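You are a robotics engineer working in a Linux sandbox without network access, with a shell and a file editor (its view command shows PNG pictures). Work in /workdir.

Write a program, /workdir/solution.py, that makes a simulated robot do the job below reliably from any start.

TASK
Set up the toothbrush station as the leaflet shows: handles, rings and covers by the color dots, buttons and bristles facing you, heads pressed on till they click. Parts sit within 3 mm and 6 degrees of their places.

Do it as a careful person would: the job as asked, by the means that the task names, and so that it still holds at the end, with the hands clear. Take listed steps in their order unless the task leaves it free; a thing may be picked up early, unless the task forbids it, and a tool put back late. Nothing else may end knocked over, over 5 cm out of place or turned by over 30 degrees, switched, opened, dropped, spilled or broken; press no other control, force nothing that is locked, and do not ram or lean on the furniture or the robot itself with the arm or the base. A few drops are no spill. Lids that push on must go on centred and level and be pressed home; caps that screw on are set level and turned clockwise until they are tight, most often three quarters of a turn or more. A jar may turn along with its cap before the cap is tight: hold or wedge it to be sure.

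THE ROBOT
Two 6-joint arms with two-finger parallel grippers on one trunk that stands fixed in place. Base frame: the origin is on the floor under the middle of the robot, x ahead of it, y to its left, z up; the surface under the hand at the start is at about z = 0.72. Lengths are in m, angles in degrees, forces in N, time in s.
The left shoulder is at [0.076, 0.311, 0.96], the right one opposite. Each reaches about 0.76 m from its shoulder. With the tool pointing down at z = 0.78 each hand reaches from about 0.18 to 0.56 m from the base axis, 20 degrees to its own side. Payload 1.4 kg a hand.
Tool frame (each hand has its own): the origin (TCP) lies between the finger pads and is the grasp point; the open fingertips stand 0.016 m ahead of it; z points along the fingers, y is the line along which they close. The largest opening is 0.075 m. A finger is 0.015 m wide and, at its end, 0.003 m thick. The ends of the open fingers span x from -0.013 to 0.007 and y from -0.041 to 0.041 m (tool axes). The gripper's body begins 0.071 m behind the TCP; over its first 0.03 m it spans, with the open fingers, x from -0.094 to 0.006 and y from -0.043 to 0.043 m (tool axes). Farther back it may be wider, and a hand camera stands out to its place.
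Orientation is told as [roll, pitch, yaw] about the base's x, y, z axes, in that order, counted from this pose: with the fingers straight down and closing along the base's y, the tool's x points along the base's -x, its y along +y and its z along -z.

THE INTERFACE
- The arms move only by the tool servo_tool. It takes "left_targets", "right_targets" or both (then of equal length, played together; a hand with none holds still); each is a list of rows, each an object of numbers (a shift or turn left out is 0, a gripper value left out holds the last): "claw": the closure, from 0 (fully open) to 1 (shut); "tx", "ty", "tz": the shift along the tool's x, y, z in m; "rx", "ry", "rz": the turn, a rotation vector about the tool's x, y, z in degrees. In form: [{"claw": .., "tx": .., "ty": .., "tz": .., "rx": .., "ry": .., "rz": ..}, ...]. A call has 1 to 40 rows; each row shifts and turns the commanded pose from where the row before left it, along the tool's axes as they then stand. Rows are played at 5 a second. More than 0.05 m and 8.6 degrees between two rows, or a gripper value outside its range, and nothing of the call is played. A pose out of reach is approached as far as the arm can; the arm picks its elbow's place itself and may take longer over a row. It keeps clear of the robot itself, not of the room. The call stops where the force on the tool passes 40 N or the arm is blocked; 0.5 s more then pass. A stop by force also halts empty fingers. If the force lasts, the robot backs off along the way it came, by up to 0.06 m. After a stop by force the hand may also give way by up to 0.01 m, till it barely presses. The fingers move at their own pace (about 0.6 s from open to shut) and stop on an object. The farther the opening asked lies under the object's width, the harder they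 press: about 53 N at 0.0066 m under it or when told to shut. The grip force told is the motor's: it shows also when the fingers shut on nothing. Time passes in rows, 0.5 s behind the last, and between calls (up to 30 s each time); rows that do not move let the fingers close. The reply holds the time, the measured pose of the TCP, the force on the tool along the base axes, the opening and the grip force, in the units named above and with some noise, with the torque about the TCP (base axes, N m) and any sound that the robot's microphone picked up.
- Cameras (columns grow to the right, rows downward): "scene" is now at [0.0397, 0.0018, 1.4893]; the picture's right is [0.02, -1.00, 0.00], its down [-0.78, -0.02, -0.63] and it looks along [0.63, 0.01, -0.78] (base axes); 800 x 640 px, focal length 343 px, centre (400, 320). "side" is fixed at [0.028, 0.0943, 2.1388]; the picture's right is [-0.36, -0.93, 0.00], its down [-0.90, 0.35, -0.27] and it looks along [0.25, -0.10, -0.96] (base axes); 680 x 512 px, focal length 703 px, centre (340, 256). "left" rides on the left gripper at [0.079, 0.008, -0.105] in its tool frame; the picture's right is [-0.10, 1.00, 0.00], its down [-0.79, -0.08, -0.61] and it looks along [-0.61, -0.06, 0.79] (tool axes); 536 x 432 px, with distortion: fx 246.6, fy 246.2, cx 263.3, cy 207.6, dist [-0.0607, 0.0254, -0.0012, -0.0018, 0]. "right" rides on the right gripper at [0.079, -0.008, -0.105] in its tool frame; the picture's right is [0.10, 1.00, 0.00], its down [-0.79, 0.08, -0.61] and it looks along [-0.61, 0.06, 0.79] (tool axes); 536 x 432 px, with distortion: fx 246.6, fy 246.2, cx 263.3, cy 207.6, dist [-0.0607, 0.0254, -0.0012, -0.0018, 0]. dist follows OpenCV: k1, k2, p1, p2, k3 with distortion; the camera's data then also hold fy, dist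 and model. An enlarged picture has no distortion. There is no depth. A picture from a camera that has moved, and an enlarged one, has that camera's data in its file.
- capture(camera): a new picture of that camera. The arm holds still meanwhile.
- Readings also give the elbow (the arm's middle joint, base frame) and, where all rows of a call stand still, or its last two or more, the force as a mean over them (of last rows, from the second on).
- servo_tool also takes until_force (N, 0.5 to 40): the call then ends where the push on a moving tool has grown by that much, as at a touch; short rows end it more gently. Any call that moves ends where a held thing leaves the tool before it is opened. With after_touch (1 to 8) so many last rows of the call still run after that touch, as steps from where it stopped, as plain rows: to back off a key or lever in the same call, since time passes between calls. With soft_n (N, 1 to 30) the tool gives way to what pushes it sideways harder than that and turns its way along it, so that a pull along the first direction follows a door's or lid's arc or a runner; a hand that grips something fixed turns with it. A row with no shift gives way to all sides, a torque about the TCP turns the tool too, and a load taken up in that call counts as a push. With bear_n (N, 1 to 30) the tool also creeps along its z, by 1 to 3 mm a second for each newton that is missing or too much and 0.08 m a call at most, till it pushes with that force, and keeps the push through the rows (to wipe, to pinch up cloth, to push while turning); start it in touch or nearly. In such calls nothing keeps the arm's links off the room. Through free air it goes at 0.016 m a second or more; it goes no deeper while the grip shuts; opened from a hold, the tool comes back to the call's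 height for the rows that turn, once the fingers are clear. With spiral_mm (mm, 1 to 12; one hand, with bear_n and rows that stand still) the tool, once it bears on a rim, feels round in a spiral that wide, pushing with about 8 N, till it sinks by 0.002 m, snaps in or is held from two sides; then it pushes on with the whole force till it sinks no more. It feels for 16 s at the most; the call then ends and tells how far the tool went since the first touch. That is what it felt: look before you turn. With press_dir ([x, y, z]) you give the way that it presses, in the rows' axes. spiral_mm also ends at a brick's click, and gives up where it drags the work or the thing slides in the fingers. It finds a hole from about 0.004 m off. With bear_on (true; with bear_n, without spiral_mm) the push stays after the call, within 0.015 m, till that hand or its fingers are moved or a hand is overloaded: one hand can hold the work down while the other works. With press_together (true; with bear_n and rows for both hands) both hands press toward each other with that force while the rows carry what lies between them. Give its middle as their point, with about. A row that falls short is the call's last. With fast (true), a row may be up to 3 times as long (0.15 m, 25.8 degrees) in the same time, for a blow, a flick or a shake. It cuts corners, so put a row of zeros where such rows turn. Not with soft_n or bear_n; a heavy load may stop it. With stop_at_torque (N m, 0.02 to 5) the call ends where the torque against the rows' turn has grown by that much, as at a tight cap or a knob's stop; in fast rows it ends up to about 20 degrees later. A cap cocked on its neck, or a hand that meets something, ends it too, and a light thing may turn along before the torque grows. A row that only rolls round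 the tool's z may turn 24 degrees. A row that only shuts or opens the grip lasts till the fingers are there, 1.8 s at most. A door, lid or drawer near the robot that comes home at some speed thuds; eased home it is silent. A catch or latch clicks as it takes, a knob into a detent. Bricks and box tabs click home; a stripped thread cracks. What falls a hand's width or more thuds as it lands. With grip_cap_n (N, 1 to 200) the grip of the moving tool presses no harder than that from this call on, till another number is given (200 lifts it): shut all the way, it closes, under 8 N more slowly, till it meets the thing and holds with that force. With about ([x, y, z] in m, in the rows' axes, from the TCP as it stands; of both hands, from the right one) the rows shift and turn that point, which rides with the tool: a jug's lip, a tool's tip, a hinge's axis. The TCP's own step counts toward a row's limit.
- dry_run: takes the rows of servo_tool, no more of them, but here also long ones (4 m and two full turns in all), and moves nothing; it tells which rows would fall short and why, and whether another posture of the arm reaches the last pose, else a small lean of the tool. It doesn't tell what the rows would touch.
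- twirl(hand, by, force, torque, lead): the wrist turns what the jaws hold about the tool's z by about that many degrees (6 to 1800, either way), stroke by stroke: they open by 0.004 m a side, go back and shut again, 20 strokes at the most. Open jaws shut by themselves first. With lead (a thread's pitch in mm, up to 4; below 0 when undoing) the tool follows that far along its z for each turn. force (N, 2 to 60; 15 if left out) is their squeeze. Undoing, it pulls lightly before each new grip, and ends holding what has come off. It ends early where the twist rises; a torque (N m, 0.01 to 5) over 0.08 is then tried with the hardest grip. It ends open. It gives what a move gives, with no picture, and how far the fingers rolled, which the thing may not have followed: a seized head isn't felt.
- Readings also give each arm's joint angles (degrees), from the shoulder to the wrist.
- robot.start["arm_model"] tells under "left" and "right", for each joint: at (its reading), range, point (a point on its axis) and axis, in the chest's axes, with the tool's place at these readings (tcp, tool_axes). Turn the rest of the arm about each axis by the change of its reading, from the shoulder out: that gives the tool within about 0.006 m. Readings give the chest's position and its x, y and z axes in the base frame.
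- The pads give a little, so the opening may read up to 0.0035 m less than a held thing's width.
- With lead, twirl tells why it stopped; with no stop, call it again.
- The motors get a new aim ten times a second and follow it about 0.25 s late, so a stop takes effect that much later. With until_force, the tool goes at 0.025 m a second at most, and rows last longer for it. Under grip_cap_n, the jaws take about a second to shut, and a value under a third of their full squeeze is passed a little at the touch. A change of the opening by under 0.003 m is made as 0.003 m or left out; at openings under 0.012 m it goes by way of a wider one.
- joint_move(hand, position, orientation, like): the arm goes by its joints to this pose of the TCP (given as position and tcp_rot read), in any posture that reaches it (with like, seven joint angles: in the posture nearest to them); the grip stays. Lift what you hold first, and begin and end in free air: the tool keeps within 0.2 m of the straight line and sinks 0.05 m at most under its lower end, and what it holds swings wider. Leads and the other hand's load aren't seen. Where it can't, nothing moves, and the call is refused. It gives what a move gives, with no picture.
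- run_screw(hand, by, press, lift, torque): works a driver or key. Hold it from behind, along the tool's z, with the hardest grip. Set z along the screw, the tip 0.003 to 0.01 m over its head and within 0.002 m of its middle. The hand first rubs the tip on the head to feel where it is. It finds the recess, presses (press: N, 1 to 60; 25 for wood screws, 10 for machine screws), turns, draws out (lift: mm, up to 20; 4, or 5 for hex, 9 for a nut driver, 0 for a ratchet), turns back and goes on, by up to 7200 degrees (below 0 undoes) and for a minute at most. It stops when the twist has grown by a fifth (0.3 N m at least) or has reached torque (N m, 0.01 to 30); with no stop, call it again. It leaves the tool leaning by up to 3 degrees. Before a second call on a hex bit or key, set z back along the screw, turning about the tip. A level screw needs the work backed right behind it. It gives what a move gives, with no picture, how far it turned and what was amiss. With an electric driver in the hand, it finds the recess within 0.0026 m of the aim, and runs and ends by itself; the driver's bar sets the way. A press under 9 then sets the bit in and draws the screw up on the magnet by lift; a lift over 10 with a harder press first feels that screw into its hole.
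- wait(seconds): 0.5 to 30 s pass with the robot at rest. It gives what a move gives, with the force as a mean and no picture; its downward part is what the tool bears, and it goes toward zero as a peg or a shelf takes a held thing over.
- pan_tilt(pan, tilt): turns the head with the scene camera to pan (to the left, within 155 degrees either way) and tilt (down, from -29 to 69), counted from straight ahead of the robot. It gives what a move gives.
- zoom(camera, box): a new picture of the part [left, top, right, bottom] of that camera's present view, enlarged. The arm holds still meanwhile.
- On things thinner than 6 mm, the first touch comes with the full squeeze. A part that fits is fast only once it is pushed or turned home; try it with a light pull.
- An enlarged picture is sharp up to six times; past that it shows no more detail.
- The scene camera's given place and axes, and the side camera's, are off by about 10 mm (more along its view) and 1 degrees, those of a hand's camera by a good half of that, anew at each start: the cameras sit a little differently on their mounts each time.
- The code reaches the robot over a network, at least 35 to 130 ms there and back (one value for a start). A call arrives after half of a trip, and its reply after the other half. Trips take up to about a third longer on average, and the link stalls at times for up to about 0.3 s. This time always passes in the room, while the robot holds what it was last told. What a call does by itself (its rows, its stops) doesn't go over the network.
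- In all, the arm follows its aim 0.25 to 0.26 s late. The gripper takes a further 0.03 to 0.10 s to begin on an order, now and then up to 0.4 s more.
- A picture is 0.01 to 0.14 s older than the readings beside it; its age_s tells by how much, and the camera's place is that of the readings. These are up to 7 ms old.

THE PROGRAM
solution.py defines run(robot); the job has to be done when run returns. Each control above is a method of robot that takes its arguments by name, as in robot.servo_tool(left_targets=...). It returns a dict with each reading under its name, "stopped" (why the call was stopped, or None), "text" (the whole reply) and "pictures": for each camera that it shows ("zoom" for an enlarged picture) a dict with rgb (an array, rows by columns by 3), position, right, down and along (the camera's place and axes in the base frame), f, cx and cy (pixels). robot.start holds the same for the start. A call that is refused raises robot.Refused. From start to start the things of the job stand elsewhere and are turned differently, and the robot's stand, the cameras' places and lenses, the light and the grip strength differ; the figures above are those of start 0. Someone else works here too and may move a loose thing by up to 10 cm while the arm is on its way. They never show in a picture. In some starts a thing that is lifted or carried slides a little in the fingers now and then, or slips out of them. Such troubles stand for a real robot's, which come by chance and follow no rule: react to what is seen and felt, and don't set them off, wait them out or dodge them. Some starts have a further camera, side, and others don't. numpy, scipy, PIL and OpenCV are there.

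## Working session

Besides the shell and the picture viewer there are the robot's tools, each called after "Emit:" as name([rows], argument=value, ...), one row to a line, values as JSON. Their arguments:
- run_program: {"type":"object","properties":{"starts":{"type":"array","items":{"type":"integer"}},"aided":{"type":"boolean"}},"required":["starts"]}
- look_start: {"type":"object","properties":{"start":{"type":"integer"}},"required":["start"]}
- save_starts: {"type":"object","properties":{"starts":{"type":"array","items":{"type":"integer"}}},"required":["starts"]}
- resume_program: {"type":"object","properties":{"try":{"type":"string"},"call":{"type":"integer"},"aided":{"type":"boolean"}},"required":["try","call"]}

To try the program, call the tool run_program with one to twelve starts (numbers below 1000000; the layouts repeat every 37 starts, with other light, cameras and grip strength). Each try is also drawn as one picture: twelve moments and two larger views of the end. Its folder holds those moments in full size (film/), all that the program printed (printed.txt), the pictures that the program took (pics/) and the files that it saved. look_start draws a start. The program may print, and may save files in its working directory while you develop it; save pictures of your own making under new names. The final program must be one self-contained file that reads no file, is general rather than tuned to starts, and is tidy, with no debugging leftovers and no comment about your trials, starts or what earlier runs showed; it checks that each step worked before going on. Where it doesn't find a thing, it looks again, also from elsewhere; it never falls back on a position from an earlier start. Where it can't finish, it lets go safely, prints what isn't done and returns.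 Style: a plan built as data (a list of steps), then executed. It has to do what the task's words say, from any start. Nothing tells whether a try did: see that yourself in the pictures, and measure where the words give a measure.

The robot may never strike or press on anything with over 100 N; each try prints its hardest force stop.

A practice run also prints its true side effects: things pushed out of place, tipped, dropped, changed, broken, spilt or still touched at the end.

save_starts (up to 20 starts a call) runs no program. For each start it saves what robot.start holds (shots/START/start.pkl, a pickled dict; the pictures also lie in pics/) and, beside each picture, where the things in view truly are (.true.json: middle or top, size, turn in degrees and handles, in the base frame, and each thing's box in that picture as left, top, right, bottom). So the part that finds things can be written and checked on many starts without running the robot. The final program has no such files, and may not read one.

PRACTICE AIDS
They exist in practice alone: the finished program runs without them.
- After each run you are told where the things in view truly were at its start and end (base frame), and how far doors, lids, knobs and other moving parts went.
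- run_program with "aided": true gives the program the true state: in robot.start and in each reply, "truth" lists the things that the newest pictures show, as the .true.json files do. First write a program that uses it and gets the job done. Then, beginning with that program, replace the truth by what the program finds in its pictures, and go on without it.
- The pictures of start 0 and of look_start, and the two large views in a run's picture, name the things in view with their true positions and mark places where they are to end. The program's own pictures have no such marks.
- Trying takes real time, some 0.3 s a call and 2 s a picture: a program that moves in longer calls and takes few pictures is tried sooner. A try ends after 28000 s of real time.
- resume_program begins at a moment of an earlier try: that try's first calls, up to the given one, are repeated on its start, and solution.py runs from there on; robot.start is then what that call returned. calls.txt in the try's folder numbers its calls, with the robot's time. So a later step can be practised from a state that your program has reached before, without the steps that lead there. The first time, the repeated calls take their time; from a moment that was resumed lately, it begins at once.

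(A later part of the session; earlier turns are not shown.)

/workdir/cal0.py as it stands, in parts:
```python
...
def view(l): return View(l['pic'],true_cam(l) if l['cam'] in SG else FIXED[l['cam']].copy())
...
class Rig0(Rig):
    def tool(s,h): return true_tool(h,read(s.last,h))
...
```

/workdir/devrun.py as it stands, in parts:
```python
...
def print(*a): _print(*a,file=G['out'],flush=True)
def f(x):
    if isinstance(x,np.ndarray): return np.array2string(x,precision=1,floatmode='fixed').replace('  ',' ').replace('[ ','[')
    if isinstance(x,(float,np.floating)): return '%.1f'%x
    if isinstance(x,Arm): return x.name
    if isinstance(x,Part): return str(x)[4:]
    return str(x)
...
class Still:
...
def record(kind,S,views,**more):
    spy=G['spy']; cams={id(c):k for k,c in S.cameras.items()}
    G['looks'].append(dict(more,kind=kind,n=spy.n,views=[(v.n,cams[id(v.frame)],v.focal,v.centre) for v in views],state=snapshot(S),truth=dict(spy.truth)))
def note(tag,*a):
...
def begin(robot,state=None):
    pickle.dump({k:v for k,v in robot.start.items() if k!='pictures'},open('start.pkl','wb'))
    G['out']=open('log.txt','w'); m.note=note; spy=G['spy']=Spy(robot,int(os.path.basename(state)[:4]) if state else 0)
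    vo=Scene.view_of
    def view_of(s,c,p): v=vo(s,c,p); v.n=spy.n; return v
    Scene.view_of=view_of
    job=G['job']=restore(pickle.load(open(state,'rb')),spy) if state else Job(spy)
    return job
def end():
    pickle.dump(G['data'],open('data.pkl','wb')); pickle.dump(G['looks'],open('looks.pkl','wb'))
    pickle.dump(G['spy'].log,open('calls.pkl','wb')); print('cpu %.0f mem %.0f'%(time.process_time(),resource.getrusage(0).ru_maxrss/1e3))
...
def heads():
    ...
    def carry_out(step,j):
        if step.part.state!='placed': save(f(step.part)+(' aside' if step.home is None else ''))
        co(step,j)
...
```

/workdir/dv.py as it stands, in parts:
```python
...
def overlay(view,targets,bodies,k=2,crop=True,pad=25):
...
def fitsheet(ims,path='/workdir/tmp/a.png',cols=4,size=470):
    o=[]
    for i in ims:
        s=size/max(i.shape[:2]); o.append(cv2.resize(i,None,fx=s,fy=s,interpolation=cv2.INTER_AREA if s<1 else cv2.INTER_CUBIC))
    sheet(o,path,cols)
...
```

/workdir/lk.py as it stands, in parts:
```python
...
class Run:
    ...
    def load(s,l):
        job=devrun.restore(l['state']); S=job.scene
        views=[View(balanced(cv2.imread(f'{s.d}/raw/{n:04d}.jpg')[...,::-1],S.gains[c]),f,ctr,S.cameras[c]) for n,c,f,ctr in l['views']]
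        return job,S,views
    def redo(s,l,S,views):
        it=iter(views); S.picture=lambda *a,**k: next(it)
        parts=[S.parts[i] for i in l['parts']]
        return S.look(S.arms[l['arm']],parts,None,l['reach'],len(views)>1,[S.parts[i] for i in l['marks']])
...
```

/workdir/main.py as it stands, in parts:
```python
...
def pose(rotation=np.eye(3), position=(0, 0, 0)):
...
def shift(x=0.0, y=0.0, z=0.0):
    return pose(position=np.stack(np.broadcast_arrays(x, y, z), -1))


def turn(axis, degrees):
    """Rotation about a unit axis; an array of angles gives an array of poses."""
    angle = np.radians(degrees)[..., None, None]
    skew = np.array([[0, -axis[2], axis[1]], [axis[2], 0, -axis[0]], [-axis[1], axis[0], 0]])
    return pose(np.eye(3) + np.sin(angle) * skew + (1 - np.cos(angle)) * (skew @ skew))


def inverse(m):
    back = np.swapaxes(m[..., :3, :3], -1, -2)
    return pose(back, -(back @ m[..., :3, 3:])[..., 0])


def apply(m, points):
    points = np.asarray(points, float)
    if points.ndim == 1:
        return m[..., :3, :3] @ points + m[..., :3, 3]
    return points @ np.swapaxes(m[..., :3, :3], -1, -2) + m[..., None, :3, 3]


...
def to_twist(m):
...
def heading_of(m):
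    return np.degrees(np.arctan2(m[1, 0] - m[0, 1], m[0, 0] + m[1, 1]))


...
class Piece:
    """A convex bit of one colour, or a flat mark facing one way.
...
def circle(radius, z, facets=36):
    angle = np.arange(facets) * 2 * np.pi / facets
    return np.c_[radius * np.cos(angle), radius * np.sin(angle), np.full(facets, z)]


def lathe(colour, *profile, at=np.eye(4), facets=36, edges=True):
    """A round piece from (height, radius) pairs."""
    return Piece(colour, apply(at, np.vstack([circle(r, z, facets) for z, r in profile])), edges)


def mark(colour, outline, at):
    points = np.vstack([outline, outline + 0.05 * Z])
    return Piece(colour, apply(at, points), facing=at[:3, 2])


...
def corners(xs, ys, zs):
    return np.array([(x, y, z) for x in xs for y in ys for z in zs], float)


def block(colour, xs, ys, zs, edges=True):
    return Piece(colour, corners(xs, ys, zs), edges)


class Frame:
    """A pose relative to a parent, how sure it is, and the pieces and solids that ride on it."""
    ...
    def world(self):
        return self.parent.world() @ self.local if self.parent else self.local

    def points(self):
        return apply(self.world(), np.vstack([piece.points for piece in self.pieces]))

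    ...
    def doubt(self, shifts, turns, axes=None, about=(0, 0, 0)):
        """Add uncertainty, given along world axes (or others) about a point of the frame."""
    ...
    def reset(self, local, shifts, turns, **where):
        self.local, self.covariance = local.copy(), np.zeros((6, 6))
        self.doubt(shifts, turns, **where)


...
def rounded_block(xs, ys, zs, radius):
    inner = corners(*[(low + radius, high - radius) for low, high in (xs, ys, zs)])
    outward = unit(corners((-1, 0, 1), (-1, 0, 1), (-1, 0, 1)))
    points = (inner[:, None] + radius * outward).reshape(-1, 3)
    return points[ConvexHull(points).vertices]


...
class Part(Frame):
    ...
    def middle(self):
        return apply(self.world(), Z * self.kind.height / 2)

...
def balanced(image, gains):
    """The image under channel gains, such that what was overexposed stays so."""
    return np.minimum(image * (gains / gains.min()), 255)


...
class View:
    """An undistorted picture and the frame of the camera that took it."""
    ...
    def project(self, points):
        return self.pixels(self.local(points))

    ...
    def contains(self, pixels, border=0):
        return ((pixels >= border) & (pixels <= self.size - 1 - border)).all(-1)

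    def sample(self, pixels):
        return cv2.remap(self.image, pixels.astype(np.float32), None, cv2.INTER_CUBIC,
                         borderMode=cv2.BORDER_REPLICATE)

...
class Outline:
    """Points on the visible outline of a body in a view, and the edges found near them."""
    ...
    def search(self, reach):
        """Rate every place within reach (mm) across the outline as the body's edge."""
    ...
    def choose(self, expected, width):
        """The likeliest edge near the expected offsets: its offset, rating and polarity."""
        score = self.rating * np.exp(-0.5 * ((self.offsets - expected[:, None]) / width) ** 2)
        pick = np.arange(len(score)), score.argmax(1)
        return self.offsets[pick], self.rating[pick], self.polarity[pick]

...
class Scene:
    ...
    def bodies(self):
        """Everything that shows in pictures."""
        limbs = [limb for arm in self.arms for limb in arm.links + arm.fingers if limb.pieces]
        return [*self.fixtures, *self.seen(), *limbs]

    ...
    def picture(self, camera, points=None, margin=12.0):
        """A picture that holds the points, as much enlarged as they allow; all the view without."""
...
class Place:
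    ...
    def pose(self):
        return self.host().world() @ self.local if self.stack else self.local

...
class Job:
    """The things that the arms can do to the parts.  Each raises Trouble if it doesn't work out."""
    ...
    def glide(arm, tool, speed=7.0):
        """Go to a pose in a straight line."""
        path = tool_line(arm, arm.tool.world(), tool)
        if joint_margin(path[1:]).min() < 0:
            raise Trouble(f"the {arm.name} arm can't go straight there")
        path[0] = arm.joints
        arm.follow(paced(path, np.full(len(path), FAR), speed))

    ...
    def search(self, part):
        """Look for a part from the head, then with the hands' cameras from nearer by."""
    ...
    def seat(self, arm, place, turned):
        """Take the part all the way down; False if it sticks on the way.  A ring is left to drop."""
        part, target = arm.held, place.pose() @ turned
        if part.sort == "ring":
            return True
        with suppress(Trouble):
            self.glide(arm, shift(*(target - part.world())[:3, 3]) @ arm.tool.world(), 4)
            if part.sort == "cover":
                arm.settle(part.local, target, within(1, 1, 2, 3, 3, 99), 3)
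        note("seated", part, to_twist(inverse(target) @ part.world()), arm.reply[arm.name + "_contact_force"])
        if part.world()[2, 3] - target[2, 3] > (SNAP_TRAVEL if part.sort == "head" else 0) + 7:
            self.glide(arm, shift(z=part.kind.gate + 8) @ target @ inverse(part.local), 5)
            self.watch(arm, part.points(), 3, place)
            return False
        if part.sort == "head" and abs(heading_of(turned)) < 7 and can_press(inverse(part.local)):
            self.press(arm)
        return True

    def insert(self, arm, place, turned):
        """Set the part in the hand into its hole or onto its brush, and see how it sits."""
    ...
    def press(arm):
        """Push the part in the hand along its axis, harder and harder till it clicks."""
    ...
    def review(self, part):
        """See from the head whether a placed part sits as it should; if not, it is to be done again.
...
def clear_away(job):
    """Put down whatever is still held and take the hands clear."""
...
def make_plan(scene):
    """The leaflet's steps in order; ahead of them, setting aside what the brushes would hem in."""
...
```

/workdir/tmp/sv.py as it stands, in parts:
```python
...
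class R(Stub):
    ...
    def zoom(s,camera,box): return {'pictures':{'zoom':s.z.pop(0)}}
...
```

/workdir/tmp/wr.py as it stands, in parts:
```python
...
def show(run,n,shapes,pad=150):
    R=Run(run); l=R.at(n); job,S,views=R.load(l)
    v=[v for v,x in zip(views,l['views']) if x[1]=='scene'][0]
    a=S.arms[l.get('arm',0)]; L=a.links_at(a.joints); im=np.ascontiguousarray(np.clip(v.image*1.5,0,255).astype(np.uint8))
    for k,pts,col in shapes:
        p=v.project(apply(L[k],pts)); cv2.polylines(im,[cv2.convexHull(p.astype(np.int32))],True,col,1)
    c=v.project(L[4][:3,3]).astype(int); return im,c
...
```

View /workdir/tmp/a.png

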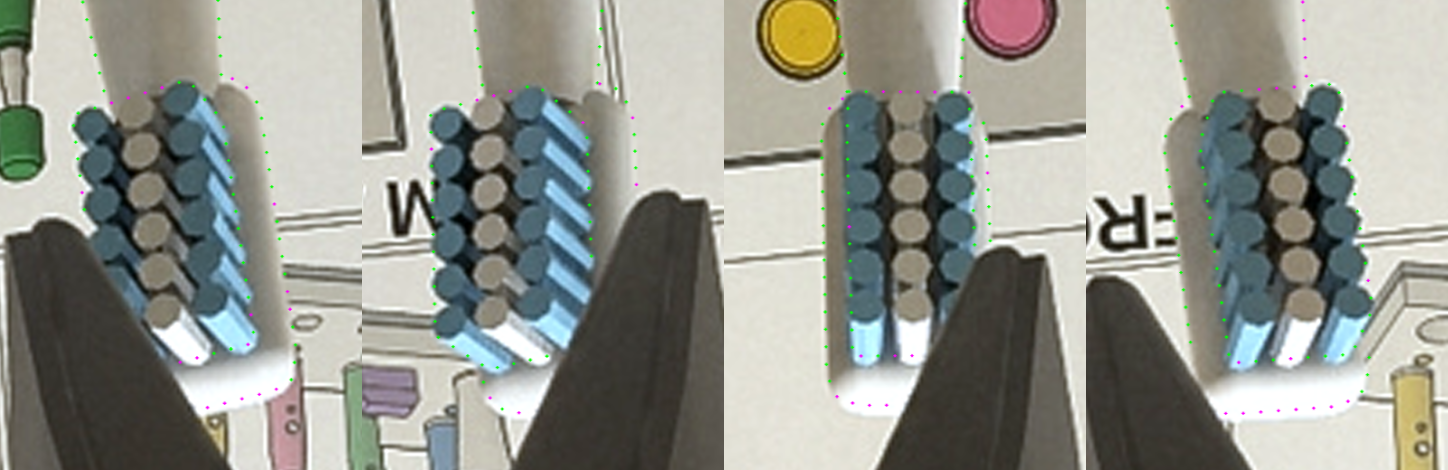

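```bash
cd /workdir && cat > tmp/hy3.py <<'EOF'
import sys,json; sys.path.insert(0,'/workdir')
from lk import *
m.note=lambda *a:0
def tuft(view,p,show=None):
    W=p.world(); W=shift(*apply(W,(-4,0,63.6)))@turn(Z,heading_of(W)); best=[]
    xs,ys=np.linspace(-2.0,2.2,12),np.linspace(-4.6,4.6,60); A=np.arange(-20,20.1,.5)
    for a in A:
        P=apply(W@turn(Z,a),corners(xs,ys,(0,))).reshape(12,60,3); im=view.sample(view.project(P)); im=np.diff(im,axis=1)
        best.append((im.mean(0)**2).sum()/(im**2).mean(0).sum())
    a=A[np.argmax(best)]
    if show is not None:
        P=apply(W,corners(np.linspace(-8,8,100),np.linspace(-8,8,100),(0,))).reshape(100,100,3); show.append(np.clip(view.sample(view.project(P)),0,255).astype(np.uint8))
    return heading_of(W)+a,max(best)
if __name__=='__main__':
  ims=[]
  R=Run('020_start9')
  L=[l for l in R.looks if l['kind']=='survey'][-2:]
  for l in L:
    job,S,views=R.load(l); arm=S.arms[0]; v=views[0]
    H=[p for p in S.parts if p.sort=='handle']
    for h in H: h.doubt(.3,(.5,.5,5))
    fit([v],[S.station]+H,[arm.tool]+H,S.bodies(),6)
    n=l['views'][0][0]-1; files=[f for f in sorted(glob.glob(R.d+'/pics/*zoom.json'))]
    meta=json.load(open(files[-4] if l is L[0] else files[-2]))
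    z=View(balanced(cv2.imread(f'{R.d}/raw/{n:04d}.jpg')[...,::-1],S.gains['left']),meta['f'],(meta['cx']-.5,meta['cy']-.5),arm.camera)
    for p in S.parts:
        if p.sort=='head' and z.contains(z.project(p.middle())):
            p.reset(p.local,(1,1,1),(1.5,1.5,15)); fit([z],[p],[p],S.bodies(),3); print(p.colour,'outline %.1f'%heading_of(p.world()),'tufts %.1f q%.2f'%tuft(z,p,ims))
  for name in sys.argv[1:]:
    R=Run(name); out=''
    for l in R.looks:
        if l['kind']!='look' or not 12<=l['parts'][0]<16: continue
        job,S,views=R.load(l); p=S.parts[l['parts'][0]]; R.redo(l,S,views)
        done=p.state=='loose' and 'h' in out
        out+=f' {p.state[0]}%.1f/%.1f(%.0f)'%(heading_of(p.world()),*np.multiply(tuft(views[0],p,ims if name==sys.argv[1] else None),(1,100)))
        if done: print(name,l['arm'],p.colour[0],out); out=''
  fitsheet(ims[:32],cols=8,size=150)
EOF
python tmp/hy3.py 020_start9 019_start9 019_start37
```

```text
blue outline 24.5 tufts 22.5 q0.90
green outline 18.0 tufts 17.0 q0.62
yellow outline -12.5 tufts -11.5 q0.87
pink outline -3.8 tufts -4.3 q0.83
020_start9 0 b  l-0.1/0.4(81) l-0.2/-0.7(72) h2.6/1.6(48) h20.8/17.8(57) h20.7/0.7(78) h21.5/22.5(61) l23.9/23.9(71)
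020_start9 1 y  l0.1/-1.4(94) l0.4/9.9(74) h-6.8/-9.8(57) h-10.4/-19.4(54) h-10.1/9.9(60) h-10.3/9.7(70) h-10.5/-15.0(47) h-10.7/-16.2(49) l-13.9/-12.4(92)
020_start9 0 g  l-0.3/-0.8(85) l-0.3/0.2(59) h-4.8/-2.8(68) h10.0/13.0(63) h10.9/14.9(97) h10.5/14.5(93) h10.7/12.2(94) h10.8/17.3(50) l14.4/15.4(80)
020_start9 1 p  l0.2/-1.3(92) l0.4/-0.1(73) h-0.2/-1.7(49) h-0.0/-3.5(42) h-0.4/19.6(97) h-0.5/19.5(97) h-0.7/-3.2(46) l-4.6/-5.1(92)
019_start9 0 b  l0.3/0.3(85) l0.2/-1.3(74) h1.6/1.1(52) h0.8/-2.7(65) h0.6/-19.4(96) h1.1/2.1(70) l4.4/4.4(82)
019_start9 1 y  l0.3/-1.2(94) l0.4/-1.1(55) h-0.3/5.2(54) h-0.7/-2.7(52) h0.2/20.2(93) h-0.0/20.0(95) h-0.2/-2.2(49) l-3.4/-4.4(84)
019_start9 0 g  l-0.7/-0.2(84) l-0.6/-1.1(60) h-4.7/-3.7(90) h0.4/0.4(88) h0.3/1.8(90) h0.4/0.9(92) h0.2/0.7(95) h0.4/0.4(93) h-0.3/2.2(94) h0.0/-0.5(88) h0.1/0.1(91) l1.9/3.9(76)
019_start9 1 p  l-0.1/-0.1(92) l-0.3/2.2(72) h-1.9/2.6(79) h0.5/4.5(79) h0.4/5.9(98) h0.5/5.5(80) l1.2/2.7(93)
019_start37 0 b  l-1.5/-0.5(81) l-1.2/-0.2(81) h0.3/2.3(32) h0.6/1.1(38) h0.4/-19.6(74) h0.7/0.7(35) h0.8/-1.7(32) l3.3/2.3(77)
019_start37 1 y  l0.7/-0.8(93) l0.7/-0.3(89) h-0.2/2.3(73) h-0.4/2.6(65) h-0.5/19.5(94) h-0.8/-1.8(56) l-4.5/-4.0(96)
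019_start37 0 g  l-1.2/1.8(87) l-1.1/3.9(94) h-0.7/7.3(86) h1.3/0.8(74) h0.3/6.8(9) h-0.2/6.3(12) h-0.3/-11.8(57) l-1.9/1.1(70)
019_start37 1 p  l0.8/-1.2(93) l0.9/2.9(69) h0.4/6.9(67) h0.3/5.8(79) h-0.1/19.9(96) h0.1/6.1(75) l-2.5/-5.5(90)
```

View /workdir/tmp/a.png

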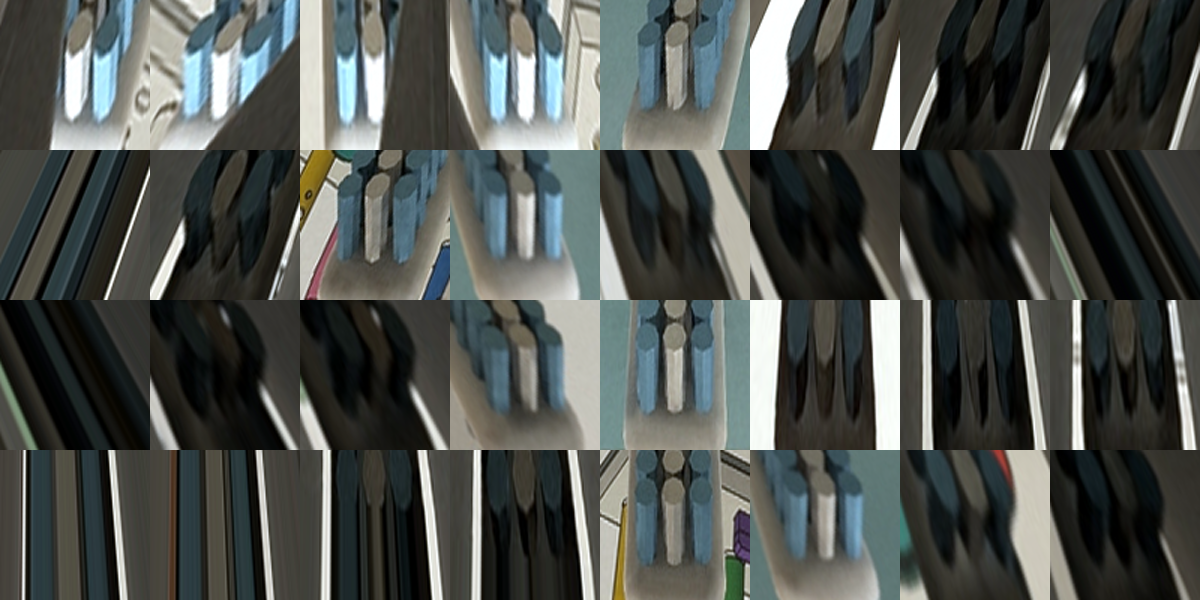

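```bash
cd /workdir && cat > tmp/x_yaw.py <<'EOF'
import devrun,main as m
from devrun import *
def run(robot,state,centre=False):
    job=begin(robot,state); S=job.scene; m.rate_sides=lambda *a:0; m.would_be_hemmed_in=lambda *a:0
    plan=make_plan(S)
    steps=[s for s in plan if isinstance(s,Move) and s.part.sort=='head']
    def peek(tag,part,arm,cams=None):
        for c in cams or [arm.name]:
            v=S.picture(c,apply(part.world(),corners((-8,0),(-4,4),(55,65))),1); record('tuft',S,[v],tag=tag,part=S.parts.index(part),arm=S.arms.index(arm))
    def wrap_(name,tag,before=False):
        old=getattr(Job,name)
        def new(s,arm,*a,**k):
            p=arm.held; r=old(s,arm,*a,**k); peek(tag,p,arm); return r
        setattr(Job,name,new)
    wrap_('hover','hover'); wrap_('line_up','lined')
    pick=Job.pick; insp=Job.inspect; appr=Job.approach
    def approach(s,part,g): appr(s,part,g); peek('peg',part,g.arm)
    def pick2(s,part,g): pick(s,part,g); peek('lifted',part,g.arm)
    def inspect(s,arm,part,place): insp(s,arm,part,place); peek('free',part,arm)
    def seat(self, arm, place, turned):
        part, target = arm.held, place.pose() @ turned
        with suppress(Trouble): self.glide(arm, shift(*(target - part.world())[:3, 3]+4.5*Z) @ arm.tool.world(), 4)
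        note("seated", part, to_twist(inverse(target) @ part.world()), arm.reply[arm.name + "_contact_force"])
        self.press(arm); peek('clicked',part,arm); return True
    Job.pick=pick2; Job.inspect=inspect; Job.seat=seat; Job.approach=approach; m.MOVES_PER_STEP=1
    try:
        for st in steps:
            print('=====',st.part); st.carry_out(job)
        clear_away(job)
        for st in steps: job.review(st.part.home.stack[0]); peek('scene',st.part,S.arms[0],['scene'])
        heads()
    except Exception: print(traceback.format_exc())
    finally: end()
EOF
```

```text
(no output)
```

Emit:
resume_program(try="019_start9", call=422, aided=true)

```text
start 9: the program ran to its end; ended at 735 s after 208 calls; force stops 0; side effects: none; picture: runs/022_start9/film.png
truly, at the start (base frame, m): blue toothbrush handle middle [0.4, -0.244, 0.745], turned -90.0 degrees; blue name ring middle [0.579, 0.21, 0.743], turned -90.0 degrees; blue bristle cover middle [0.58, -0.335, 0.747], turned -147.0 degrees; green toothbrush handle middle [0.401, 0.371, 0.745], turned -90.0 degrees; green name ring middle [0.579, -0.202, 0.743], turned -90.0 degrees; green bristle cover middle [0.517, 0.325, 0.747], turned -90.0 degrees; pink toothbrush handle middle [0.401, 0.306, 0.745], turned -90.0 degrees; pink name ring middle [0.579, -0.15, 0.743], turned -90.0 degrees; pink bristle cover middle [0.541, 0.379, 0.747], turned -90.0 degrees; yellow toothbrush handle middle [0.4, -0.311, 0.745], turned -90.0 degrees; yellow name ring middle [0.579, 0.262, 0.743], turned -90.0 degrees; yellow bristle cover middle [0.561, -0.252, 0.747], turned 162.0 degrees; small toothpaste tube middle [0.325, 0.22, 0.781], turned 130.0 degrees; purple floss case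 middle [0.529, 0.121, 0.757], turned 0.0 degrees; red sand timer middle [0.584, -0.07, 0.767], turned 149.0 degrees; teal rinse cup middle [0.52, 0.052, 0.756], turned 70.0 degrees
truly, at the end (base frame, m): blue toothbrush handle middle [0.437, 0.123, 0.813], turned -89.0 degrees; blue name ring middle [0.437, 0.123, 0.865], turned -93.0 degrees; blue bristle cover middle [0.58, -0.335, 0.747], turned -147.0 degrees; green toothbrush handle middle [0.436, 0.061, 0.813], turned -90.0 degrees; green name ring middle [0.436, 0.061, 0.865], turned -59.0 degrees; green bristle cover middle [0.517, 0.325, 0.747], turned -90.0 degrees; pink toothbrush handle middle [0.437, -0.001, 0.813], turned -91.0 degrees; pink name ring middle [0.437, -0.001, 0.865], turned -48.0 degrees; pink bristle cover middle [0.541, 0.379, 0.747], turned -90.0 degrees; yellow toothbrush handle middle [0.437, -0.063, 0.813], turned -92.0 degrees; yellow name ring middle [0.437, -0.063, 0.865], turned -145.0 degrees; yellow bristle cover middle [0.561, -0.252, 0.747], turned 162.0 degrees; small toothpaste tube middle [0.325, 0.22, 0.781], turned 130.0 degrees; purple floss case middle [0.336, 0.558, 0.745], turned 43.0 degrees; red sand timer middle [0.584, -0.07, 0.767], turned 149.0 degrees; teal rinse cup middle [0.52, 0.052, 0.756], turned 70.0 degrees
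```

```bash
cd /workdir && grep "seated\|HEADS\|placed\|Error\|review\|snap$" runs/022_start9/log.txt | cut -c1-170; cat > tmp/hy4.py <<'EOF'
import sys; sys.path.insert(0,'/workdir'); sys.path.insert(0,'/workdir/tmp')
from hy3 import *
R=Run(sys.argv[1]); ims=[]; out={}
for l in R.looks:
    if l['kind']!='tuft': continue
    job,S,views=R.load(l); p=S.parts[l['part']]; v=views[0]
    out.setdefault(p.colour,[]).append(l['tag']+' %.1f/%.1f(%.0f)'%(heading_of(p.world()),*np.multiply(tuft(v,p),(1,100)))); ims.append((p.colour,l['n'],np.clip(v.image,0,255).astype(np.uint8)))
for k,v in out.items(): print(k,*v)
fitsheet([i for c,n,i in sorted(ims,key=lambda t:t[:2])],cols=7,size=230)
EOF
python tmp/hy4.py 022
```

```text
 455   558s seated blue head [3.4 -1.6 11.3 0.1 0.2 0.7] [1.2, -0.3, 2.3]
 459   564s press 24 [0.6, 0.3, 20.3] [22.5 97.4 102.5] snap
 467   572s placed blue head [0.6 -0.3 -1.8 0.3 0.4 5.4]
 506   611s seated yellow head [4.0 3.0 11.6 -0.4 -0.2 -0.3] [-0.2, -0.5, 3.6]
 510   617s press 24 [0.6, 0.8, 20.3] [21.8 -97.7 101.1] snap
 518   624s placed yellow head [-0.3 0.1 -0.9 -0.8 0.4 -5.0]
 554   662s seated green head [2.0 -1.7 9.2 0.1 0.3 0.5] [-0.4, 0.3, 1.0]
 557   667s press 19 [1.1, -1.1, 15.4] [25.6 31.9 105.8] snap
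 565   674s placed green head [-1.3 0.3 1.1 0.3 1.6 1.9]
 604   715s seated pink head [2.2 2.4 7.1 -0.0 0.3 0.6] [-1.2, -2.2, 1.6]
 607   720s press 19 [-0.1, -0.7, 14.5] [25.3 -33.9 104.5] snap
 615   728s placed pink head [-0.3 -0.2 0.2 -1.2 0.9 0.7]
 619   734s review blue handle 80.7 [0.6 0.6 0.2 0.1 -0.2 1.9]
 621   734s review yellow handle 83.4 [0.5 0.2 -0.3 0.1 -0.1 -2.8]
 623   734s review green handle 70.9 [0.2 -0.0 0.1 -0.1 -0.2 0.0]
 625   734s review pink handle 88.7 [0.3 0.0 0.3 0.1 -0.1 -0.9]
HEADS blue ? (handle 1.0; believed 7 2); yellow ? (handle -2.0; believed -8 -3); pink ? (handle -1.0; believed -0 -1); green ? (handle 0.0; believed 2 0)
blue peg -0.1/0.9(82) lifted 1.8/3.3(55) hover 0.6/2.6(49) lined 0.8/0.3(56) clicked 1.1/5.1(64) free 6.1/5.1(77) scene 7.3/2.8(80)
yellow peg 0.3/-1.2(92) lifted -0.2/-3.2(54) hover -0.4/-3.9(45) lined -0.1/-3.1(53) clicked -0.2/-4.7(59) free -5.1/-5.1(81) scene -7.9/-3.4(79)
green peg -0.8/-0.3(86) lifted -0.2/2.3(68) hover -0.3/3.2(52) lined 0.8/4.3(52) clicked 0.5/4.0(47) free 2.2/2.2(66) scene 1.9/2.4(92)
pink peg 0.3/0.3(92) lifted -1.5/6.0(80) hover 0.4/7.4(83) lined 0.9/7.9(85) clicked 0.9/8.4(88) free 1.1/2.6(92) scene -0.1/1.4(91)
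```

View /workdir/tmp/a.png

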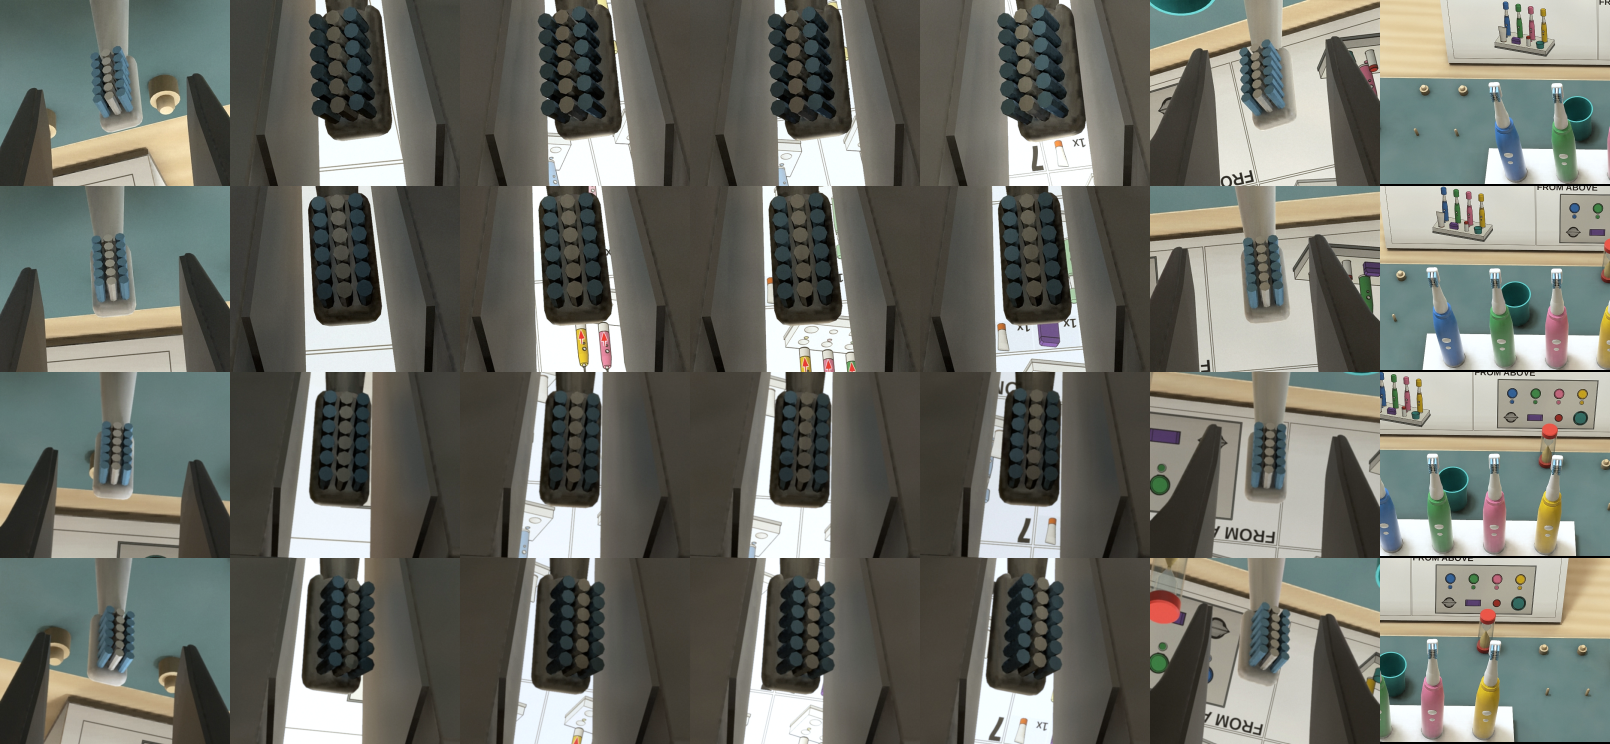

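```bash
cd /workdir && sed -n 1,40p src/30_shapes.py && cat > tmp/hy5.py <<'EOF'
import sys; sys.path.insert(0,'/workdir'); sys.path.insert(0,'/workdir/tmp')
from hy3 import *
R=Run('022'); ims=[]
for l in R.looks:
    if l['kind']!='tuft' or l['tag'] not in('peg','lined'): continue
    job,S,views=R.load(l); p=S.parts[l['part']]; v=views[0]
    P=apply(p.world(),corners((-7.8,),np.linspace(8,-8,192),np.linspace(68,44,288))).reshape(192,288,3).transpose(1,0,2)
    im=v.sample(v.project(P)); im=np.clip(im*110/np.percentile(im[60:230,60:130],70),0,255).astype(np.uint8).copy()
    for z in range(44,69,4): cv2.line(im,(0,int((68-z)*12)),(10,int((68-z)*12)),(255,0,0))
    for y in range(-8,9,4): cv2.line(im,(int((8-y)*12),0),(int((8-y)*12),12),(255,0,0))
    ims.append(im)
fitsheet(ims,cols=8,size=288)
EOF
python tmp/hy5.py
```

```text
MAT_Z, TABLE_Z, HOLE_DEPTH = -30.0, -42.0, 22.0
BRUSH_ROW, DOT_ROW, FRONT_ROW = 30.0, 7.0, -36.0
BRUSH_PLACES = (93.0, 31.0, -31.0, -93.0)
FRONT_PLACES = {"tube": 95.0, "floss": 30.0, "timer": -34.0, "cup": -93.0}
FACING_ROBOT = turn(Y, -90)


def station_pieces():
    pieces = [block("white", (-65, 65), (-130, 130), (-0.1, 0)),
              block("hole", (-64, 64), (-129, 129), (MAT_Z, -1), edges=False)]
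    for y in BRUSH_PLACES:
        pieces += [disc("hole", 13.5, shift(BRUSH_ROW, y)), disc("dot", 6, shift(DOT_ROW, y))]
    for kind, radius in (("tube", 14.5), ("timer", 10.5), ("cup", 17.5)):
        pieces.append(disc("hole", radius, shift(FRONT_ROW, FRONT_PLACES[kind])))
    slot = corners((-8.75, 8.75), (-20.75, 20.75), (0,))
    return pieces + [mark("hole", slot, shift(FRONT_ROW, FRONT_PLACES["floss"]))]


def handle_pieces(colour):
    return [lathe(colour, (0, 11.9), (1.1, 13), (2, 13)),
            lathe("white", (2, 13), (26, 13)),
            lathe(colour, (26, 13), (98.5, 13), (120.7, 10.6), (122, 9.8)),
            lathe("white", (122, 4.2), (128, 4.2), (128.5, 3.7), facets=24),
            lathe("steel", (128.5, 2), (145.5, 2), (146.8, 0.8), facets=16),
            disc("white", 5, shift(-13.55, 0, 84) @ FACING_ROBOT),
            disc("white", 3, shift(-13.55, 0, 68) @ FACING_ROBOT)]


def ring_pieces(colour):
    return [lathe(colour, (0, 9.6), (0.4, 10), (5.6, 10), (6, 9.6)),
            disc("hole", 5.3, shift(z=6)), disc("hole", 5.3, turn(X, 180))]


def rounded_block(xs, ys, zs, radius):
    inner = corners(*[(low + radius, high - radius) for low, high in (xs, ys, zs)])
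    outward = unit(corners((-1, 0, 1), (-1, 0, 1), (-1, 0, 1)))
    points = (inner[:, None] + radius * outward).reshape(-1, 3)
    return points[ConvexHull(points).vertices]
```

View /workdir/tmp/a.png

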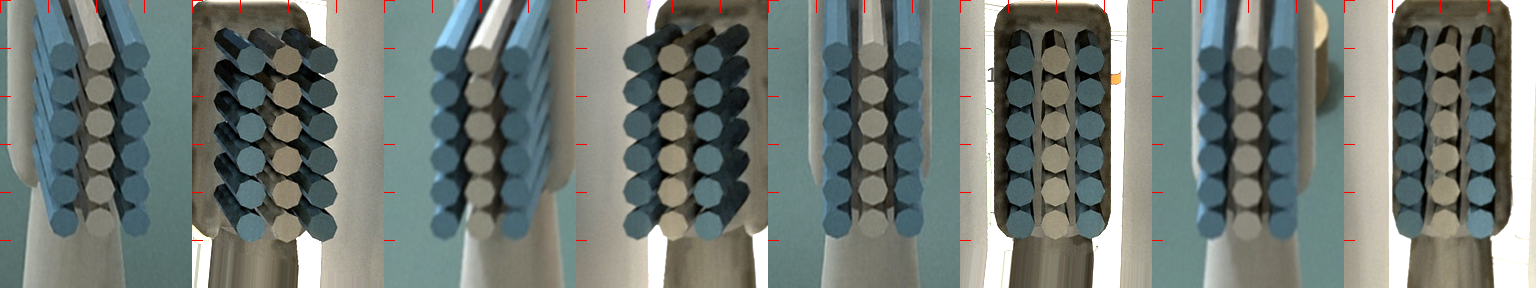

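```bash
cd /workdir && cat > tmp/hy6.py <<'EOF'
import sys; sys.path.insert(0,'/workdir'); sys.path.insert(0,'/workdir/tmp')
from hy3 import *
def detail(tx=-7.8,x0=-1,x1=4.65,w=5.55,r=2.2,z0=56.4,top=66):
    P=[lathe("white",(20,6),(47,3.55)),Piece("white",rounded_block((x0,x1),(-w,w),(44,top),r)),block("hole",(tx+.1,x0),(-4.2,4.2),(z0-8.1,z0+8.1),edges=False)]
    return P+[mark("white" if y==0 else "bristle",circle(1.25,0,8),shift(tx,y,z0+z)@FACING_ROBOT) for y in(-3,0,3) for z in np.linspace(-6.9,6.9,6)]
def cases(name):
    R=Run(name); out=[]
    for l in R.looks:
        if l['kind']!='tuft' or l['tag']=='scene': continue
        job,S,views=R.load(l); out.append((l['tag'],S.parts[l['part']],S.arms[l['arm']],views[0]))
    return out
def measure(p,arm,v,pieces,ims=None):
    d=Frame(p.world(),pieces=pieces); d.doubt(.7,(.5,.5,10),about=Z*55); B=[d,arm.tool,*arm.fingers]
    sh=fit([v],[d],[d],B,1.6)[d]
    if ims is not None: ims.append(overlay(v,[d],B,k=1,pad=15))
    return heading_of(d.local),sh[0]
if __name__=='__main__':
    C=cases('022'); ims=[]
    for kw in [{},dict(tx=-8.3),dict(tx=-7.3)]:
        out={}; P=detail(**kw)
        for tag,p,arm,v in C: out.setdefault(p.colour,[]).append(tag+' %.1f(%.0f)'%tuple(np.multiply(measure(p,arm,v,P,None if kw or tag not in('peg','lined','free') else ims),(1,100))))
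        print(kw)
        for k,v in out.items(): print(' ',k,*v)
    fitsheet(ims,cols=6,size=330)
EOF
python tmp/hy6.py
```

```text
{}
  blue peg -0.7(97) lifted 3.2(92) hover 2.3(91) lined 0.6(91) clicked 2.6(83) free 5.0(92)
  yellow peg 0.4(90) lifted -0.6(90) hover -1.3(86) lined -0.9(94) clicked 0.7(73) free -2.2(49)
  green peg -0.1(94) lifted -0.1(85) hover -0.2(84) lined 1.4(87) clicked 0.9(87) free 2.6(70)
  pink peg 0.2(89) lifted -2.3(61) hover -0.8(62) lined -0.3(63) clicked -0.9(61) free 1.3(47)
{'tx': -8.3}
  blue peg -1.3(96) lifted 2.6(91) hover 1.6(90) lined 1.6(93) clicked 3.2(85) free 4.3(76)
  yellow peg 1.2(91) lifted 0.5(91) hover -0.2(88) lined 0.1(97) clicked 1.4(79) free -4.8(72)
  green peg -1.6(88) lifted -0.4(86) hover -0.2(84) lined 1.0(87) clicked 1.0(85) free 2.9(78)
  pink peg 0.3(88) lifted -1.9(61) hover -0.2(68) lined 0.2(67) clicked -0.2(59) free 2.3(37)
{'tx': -7.3}
  blue peg -1.4(74) lifted 3.7(88) hover 3.4(84) lined 1.7(86) clicked 0.1(70) free 5.9(74)
  yellow peg 0.8(68) lifted -1.7(89) hover -2.5(85) lined -2.1(91) clicked 0.2(68) free -2.8(50)
  green peg -4.0(65) lifted 0.6(81) hover -0.2(84) lined 1.3(89) clicked 0.8(86) free 2.7(75)
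  pink peg 0.1(86) lifted -3.0(62) hover -1.3(59) lined -0.8(62) clicked -1.1(58) free -0.2(72)
```

View /workdir/tmp/a.png

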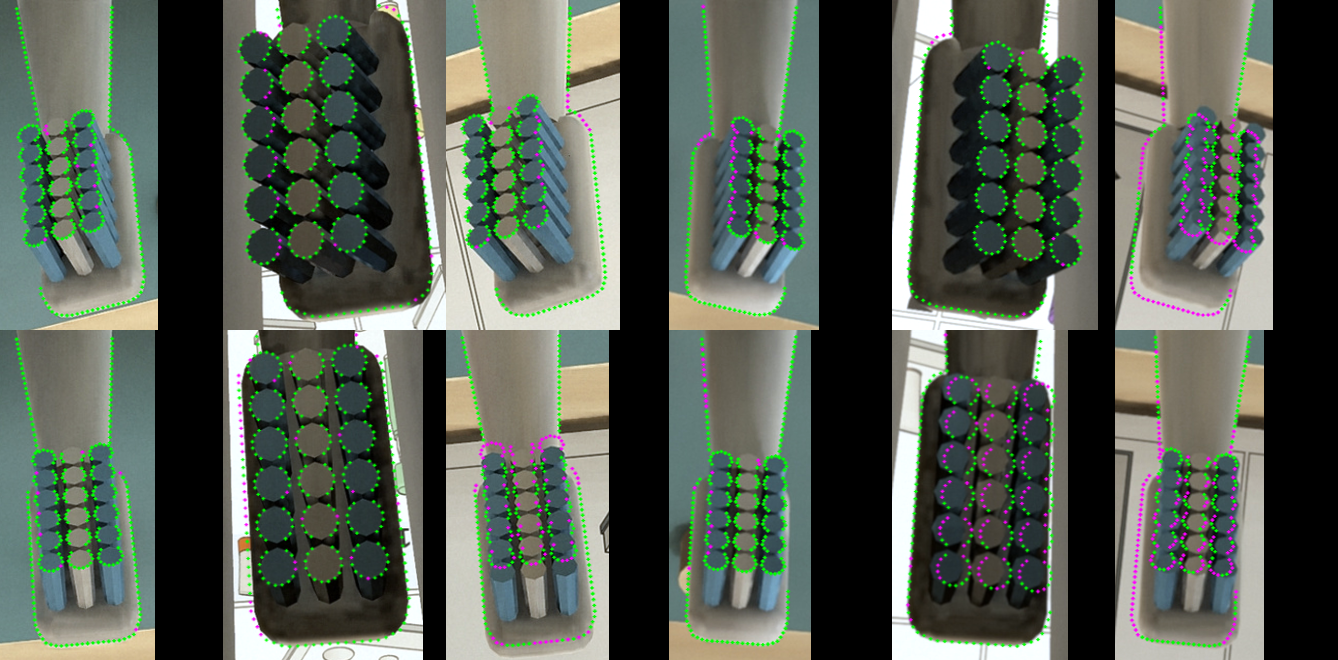

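```bash
cd /workdir && cat > tmp/hy7.py <<'EOF'
import sys; sys.path.insert(0,'/workdir'); sys.path.insert(0,'/workdir/tmp')
from hy6 import *
def quality(v,d,B):
    o=Outline(v,d,B); o.search(.5); w=.12*o.scale; off,r,_=o.choose(np.zeros(len(o.points)),w[:,None]); s=np.minimum(1,r/.3)*np.exp(-.5*(off/w)**2)
    tips=o.points[:,0]<-6
    return (s[tips].mean()+s[~tips].mean())/2
def one(start,arm,v,P,reach=1.):
    d=Frame(start,pieces=P); d.doubt(.7,(.3,.3,8),about=Z*55); B=[d,arm.tool,*arm.fingers]; fit([v],[d],[d],B,reach)
    return quality(v,d,B),d.local
def multi(p,arm,v,P):
    return max((one(shift(z=z)@p.world()@turn(Z,a),arm,v,P) for a in(-8,-4,0,4,8) for z in(-1.2,0,1.2)),key=lambda r:r[0])
if __name__=='__main__':
    C=cases('022'); kw=dict(tx=-8.,x0=-1,x1=4.65,w=5.55,r=2.2,z0=56.4,top=66); P=detail(**kw)
    poses=[multi(p,arm,v,P)[1] for _,p,arm,v in C]
    def total(kw):
        P=detail(**kw); r=[one(s,arm,v,P,.6) for s,(_,p,arm,v) in zip(poses,C)]; return np.mean([q for q,_ in r]),r
    best,res=total(kw)
    for step in(.3,.15):
      for k in ('tx','x0','x1','w','r','top')*2:
        for sgn in(1,-1):
            while True:
                k2=dict(kw); k2[k]+=sgn*step*(.5 if k=='w' else 1); q,r=total(k2)
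                if q<=best+.001: break
                best,res,kw=q,r,k2; poses=[x for _,x in r]
      print({k:round(x,2) for k,x in kw.items()},best,flush=True)
    out={}; P=detail(**kw); ims=[]
    for (tag,p,arm,v) in C:
        q,s=multi(p,arm,v,P); out.setdefault(p.colour,[]).append(tag+' %.1f(%.0f)'%(heading_of(s),100*q))
        if tag in('lined','clicked','free'): d=Frame(s,pieces=P); ims.append(overlay(v,[d],[d,arm.tool,*arm.fingers],k=1,pad=15))
    for k,v in out.items(): print(' ',k,*v)
    fitsheet(ims,cols=6,size=330)
EOF
time timeout 570 python tmp/hy7.py
```

```text
{'tx': -8.0, 'x0': -0.1, 'x1': 4.65, 'w': 5.55, 'r': 2.2, 'z0': 56.4, 'top': 66} 0.7626402788256493
{'tx': -8.0, 'x0': -0.4, 'x1': 4.65, 'w': 5.4, 'r': 2.05, 'z0': 56.4, 'top': 66} 0.7795017880204749
  blue peg -0.3(87) lifted 1.0(77) hover 0.7(74) lined 1.1(79) clicked 0.8(48) free 5.0(67)
  yellow peg 0.3(81) lifted -0.7(75) hover -1.4(73) lined -1.1(82) clicked 3.0(40) free -7.4(50)
  green peg 0.9(83) lifted 0.5(76) hover 0.9(76) lined 2.0(83) clicked 1.9(86) free 1.6(72)
  pink peg -0.4(78) lifted 1.5(61) hover 2.8(63) lined 2.7(68) clicked -1.3(52) free -2.3(45)
real	1m1.676s
user	1m1.048s
sys	0m0.096s
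```

View /workdir/tmp/a.png

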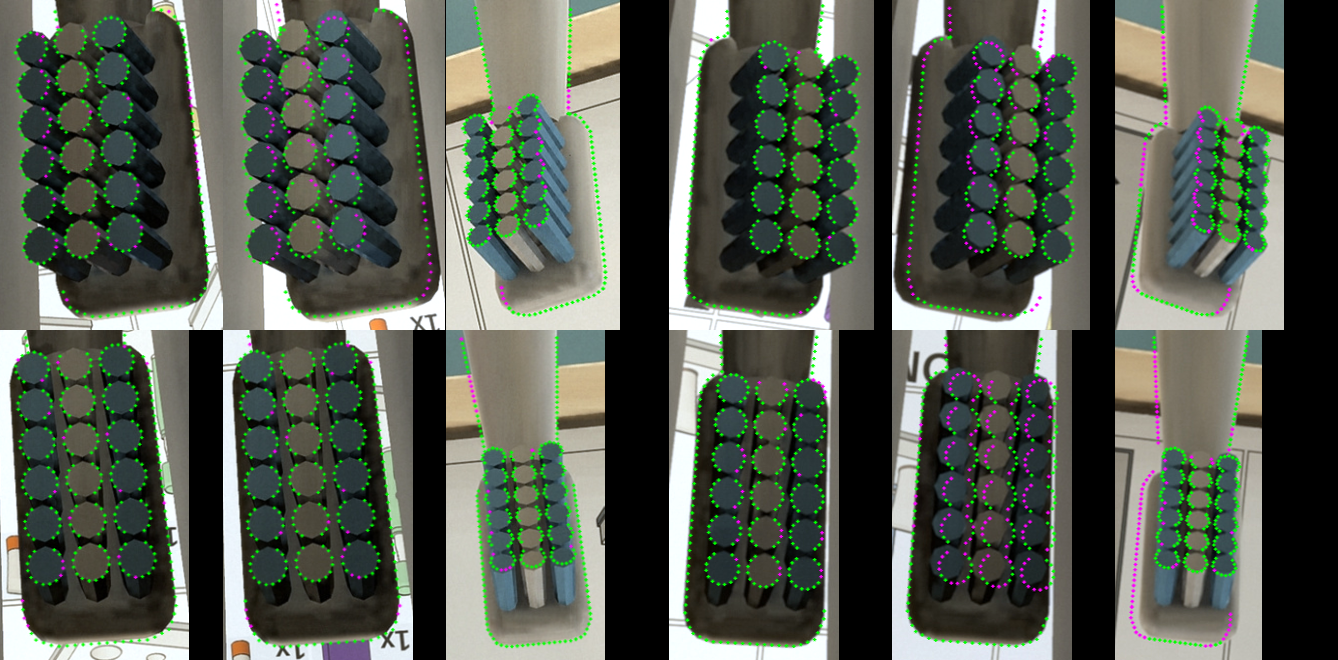

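```bash
cd /workdir && cat > tmp/hy8.py <<'EOF'
import sys; sys.path.insert(0,'/workdir'); sys.path.insert(0,'/workdir/tmp')
from hy7 import *
P=detail(tx=-8.,x0=-.4,x1=4.65,w=5.4,r=2.05)
def multi2(p,arm,v):
    rng=np.random.default_rng(0); best=(0,None)
    def go(start,sh,tu,reach):
        d=Frame(start,pieces=P); d.doubt(sh,tu,about=Z*55); B=[d,arm.tool,*arm.fingers]; fit([v],[d],[d],B,reach); return quality(v,d,B),d.local
    res=[go(shift(*rng.normal(0,(1.5,1,2)))@p.world()@turn(Z,rng.normal(0,4)),2,(1.5,1.5,8),1.5) for _ in range(40)]
    res.sort(key=lambda r:-r[0]); res=[go(s,2,(1.5,1.5,8),.6) for q,s in res[:6]]; res.sort(key=lambda r:-r[0]); return res
if __name__=='__main__':
  C=cases(sys.argv[1]); ims=[]
  for tag,p,arm,v in C:
    if tag in('lined','clicked','free'):
        res=multi2(p,arm,v); s=res[0][1]; print(p.colour,tag,' '.join('%.1f(%.0f)'%(heading_of(s),100*q) for q,s in res[:4]),to_twist(inverse(p.world()@shift(z=55))@s@shift(z=55)).round(1))
        d=Frame(s,pieces=P); ims.append(overlay(v,[d],[d,arm.tool,*arm.fingers],k=1,pad=15))
  fitsheet(ims,cols=6,size=330)
EOF
time timeout 570 python tmp/hy8.py 022
```

```text
blue lined 0.8(83) 3.3(77) 3.5(76) 2.9(75) [-0.3  0.3 -0.2 -0.1 -0.3 -0.1]
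blue clicked 3.9(79) 4.0(77) 4.1(77) 2.9(75) [-1.4  1.   0.1 -0.8 -1.1  2.8]
blue free 4.0(86) 4.0(86) 4.3(77) 3.6(77) [ 1.4 -0.8 -2.1  0.8  1.2 -2.1]
yellow lined -0.8(84) -0.7(83) -1.3(82) -1.3(82) [-0.7 -0.5  0.2  0.2 -0.9 -0.7]
yellow clicked -4.0(75) -4.0(64) -4.2(64) -4.2(63) [-1.  -1.4 -0.   1.2 -0.5 -3.8]
yellow free -3.7(77) -3.7(77) -3.9(77) -3.7(77) [ 0.4  1.  -1.3 -1.2  0.8  1.4]
green lined 3.2(78) 6.3(72) 3.6(70) -4.6(69) [ 0.8  0.4 -0.5  0.2  0.   2.4]
green clicked 5.4(74) -4.7(69) -4.8(68) -4.3(63) [ 0.5  0.7 -0.5  0.2 -0.   4.9]
green free 1.8(87) 1.8(87) 1.7(87) 1.8(73) [ 0.8 -0.1  0.7  0.4  2.3 -0.5]
pink lined 2.0(78) 2.1(78) 1.9(60) -0.5(48) [-0.5 -0.3  0.1 -0.  -0.4  1.2]
pink clicked 1.9(77) 2.0(62) 1.9(62) -0.6(51) [-0.4 -0.4 -0.4  0.1  0.   1.1]
pink free 2.0(81) 2.0(81) 2.0(80) 2.0(80) [ 0.7  0.9  0.1 -1.   1.3  0.9]
real	0m25.062s
user	0m24.179s
sys	0m0.137s
```

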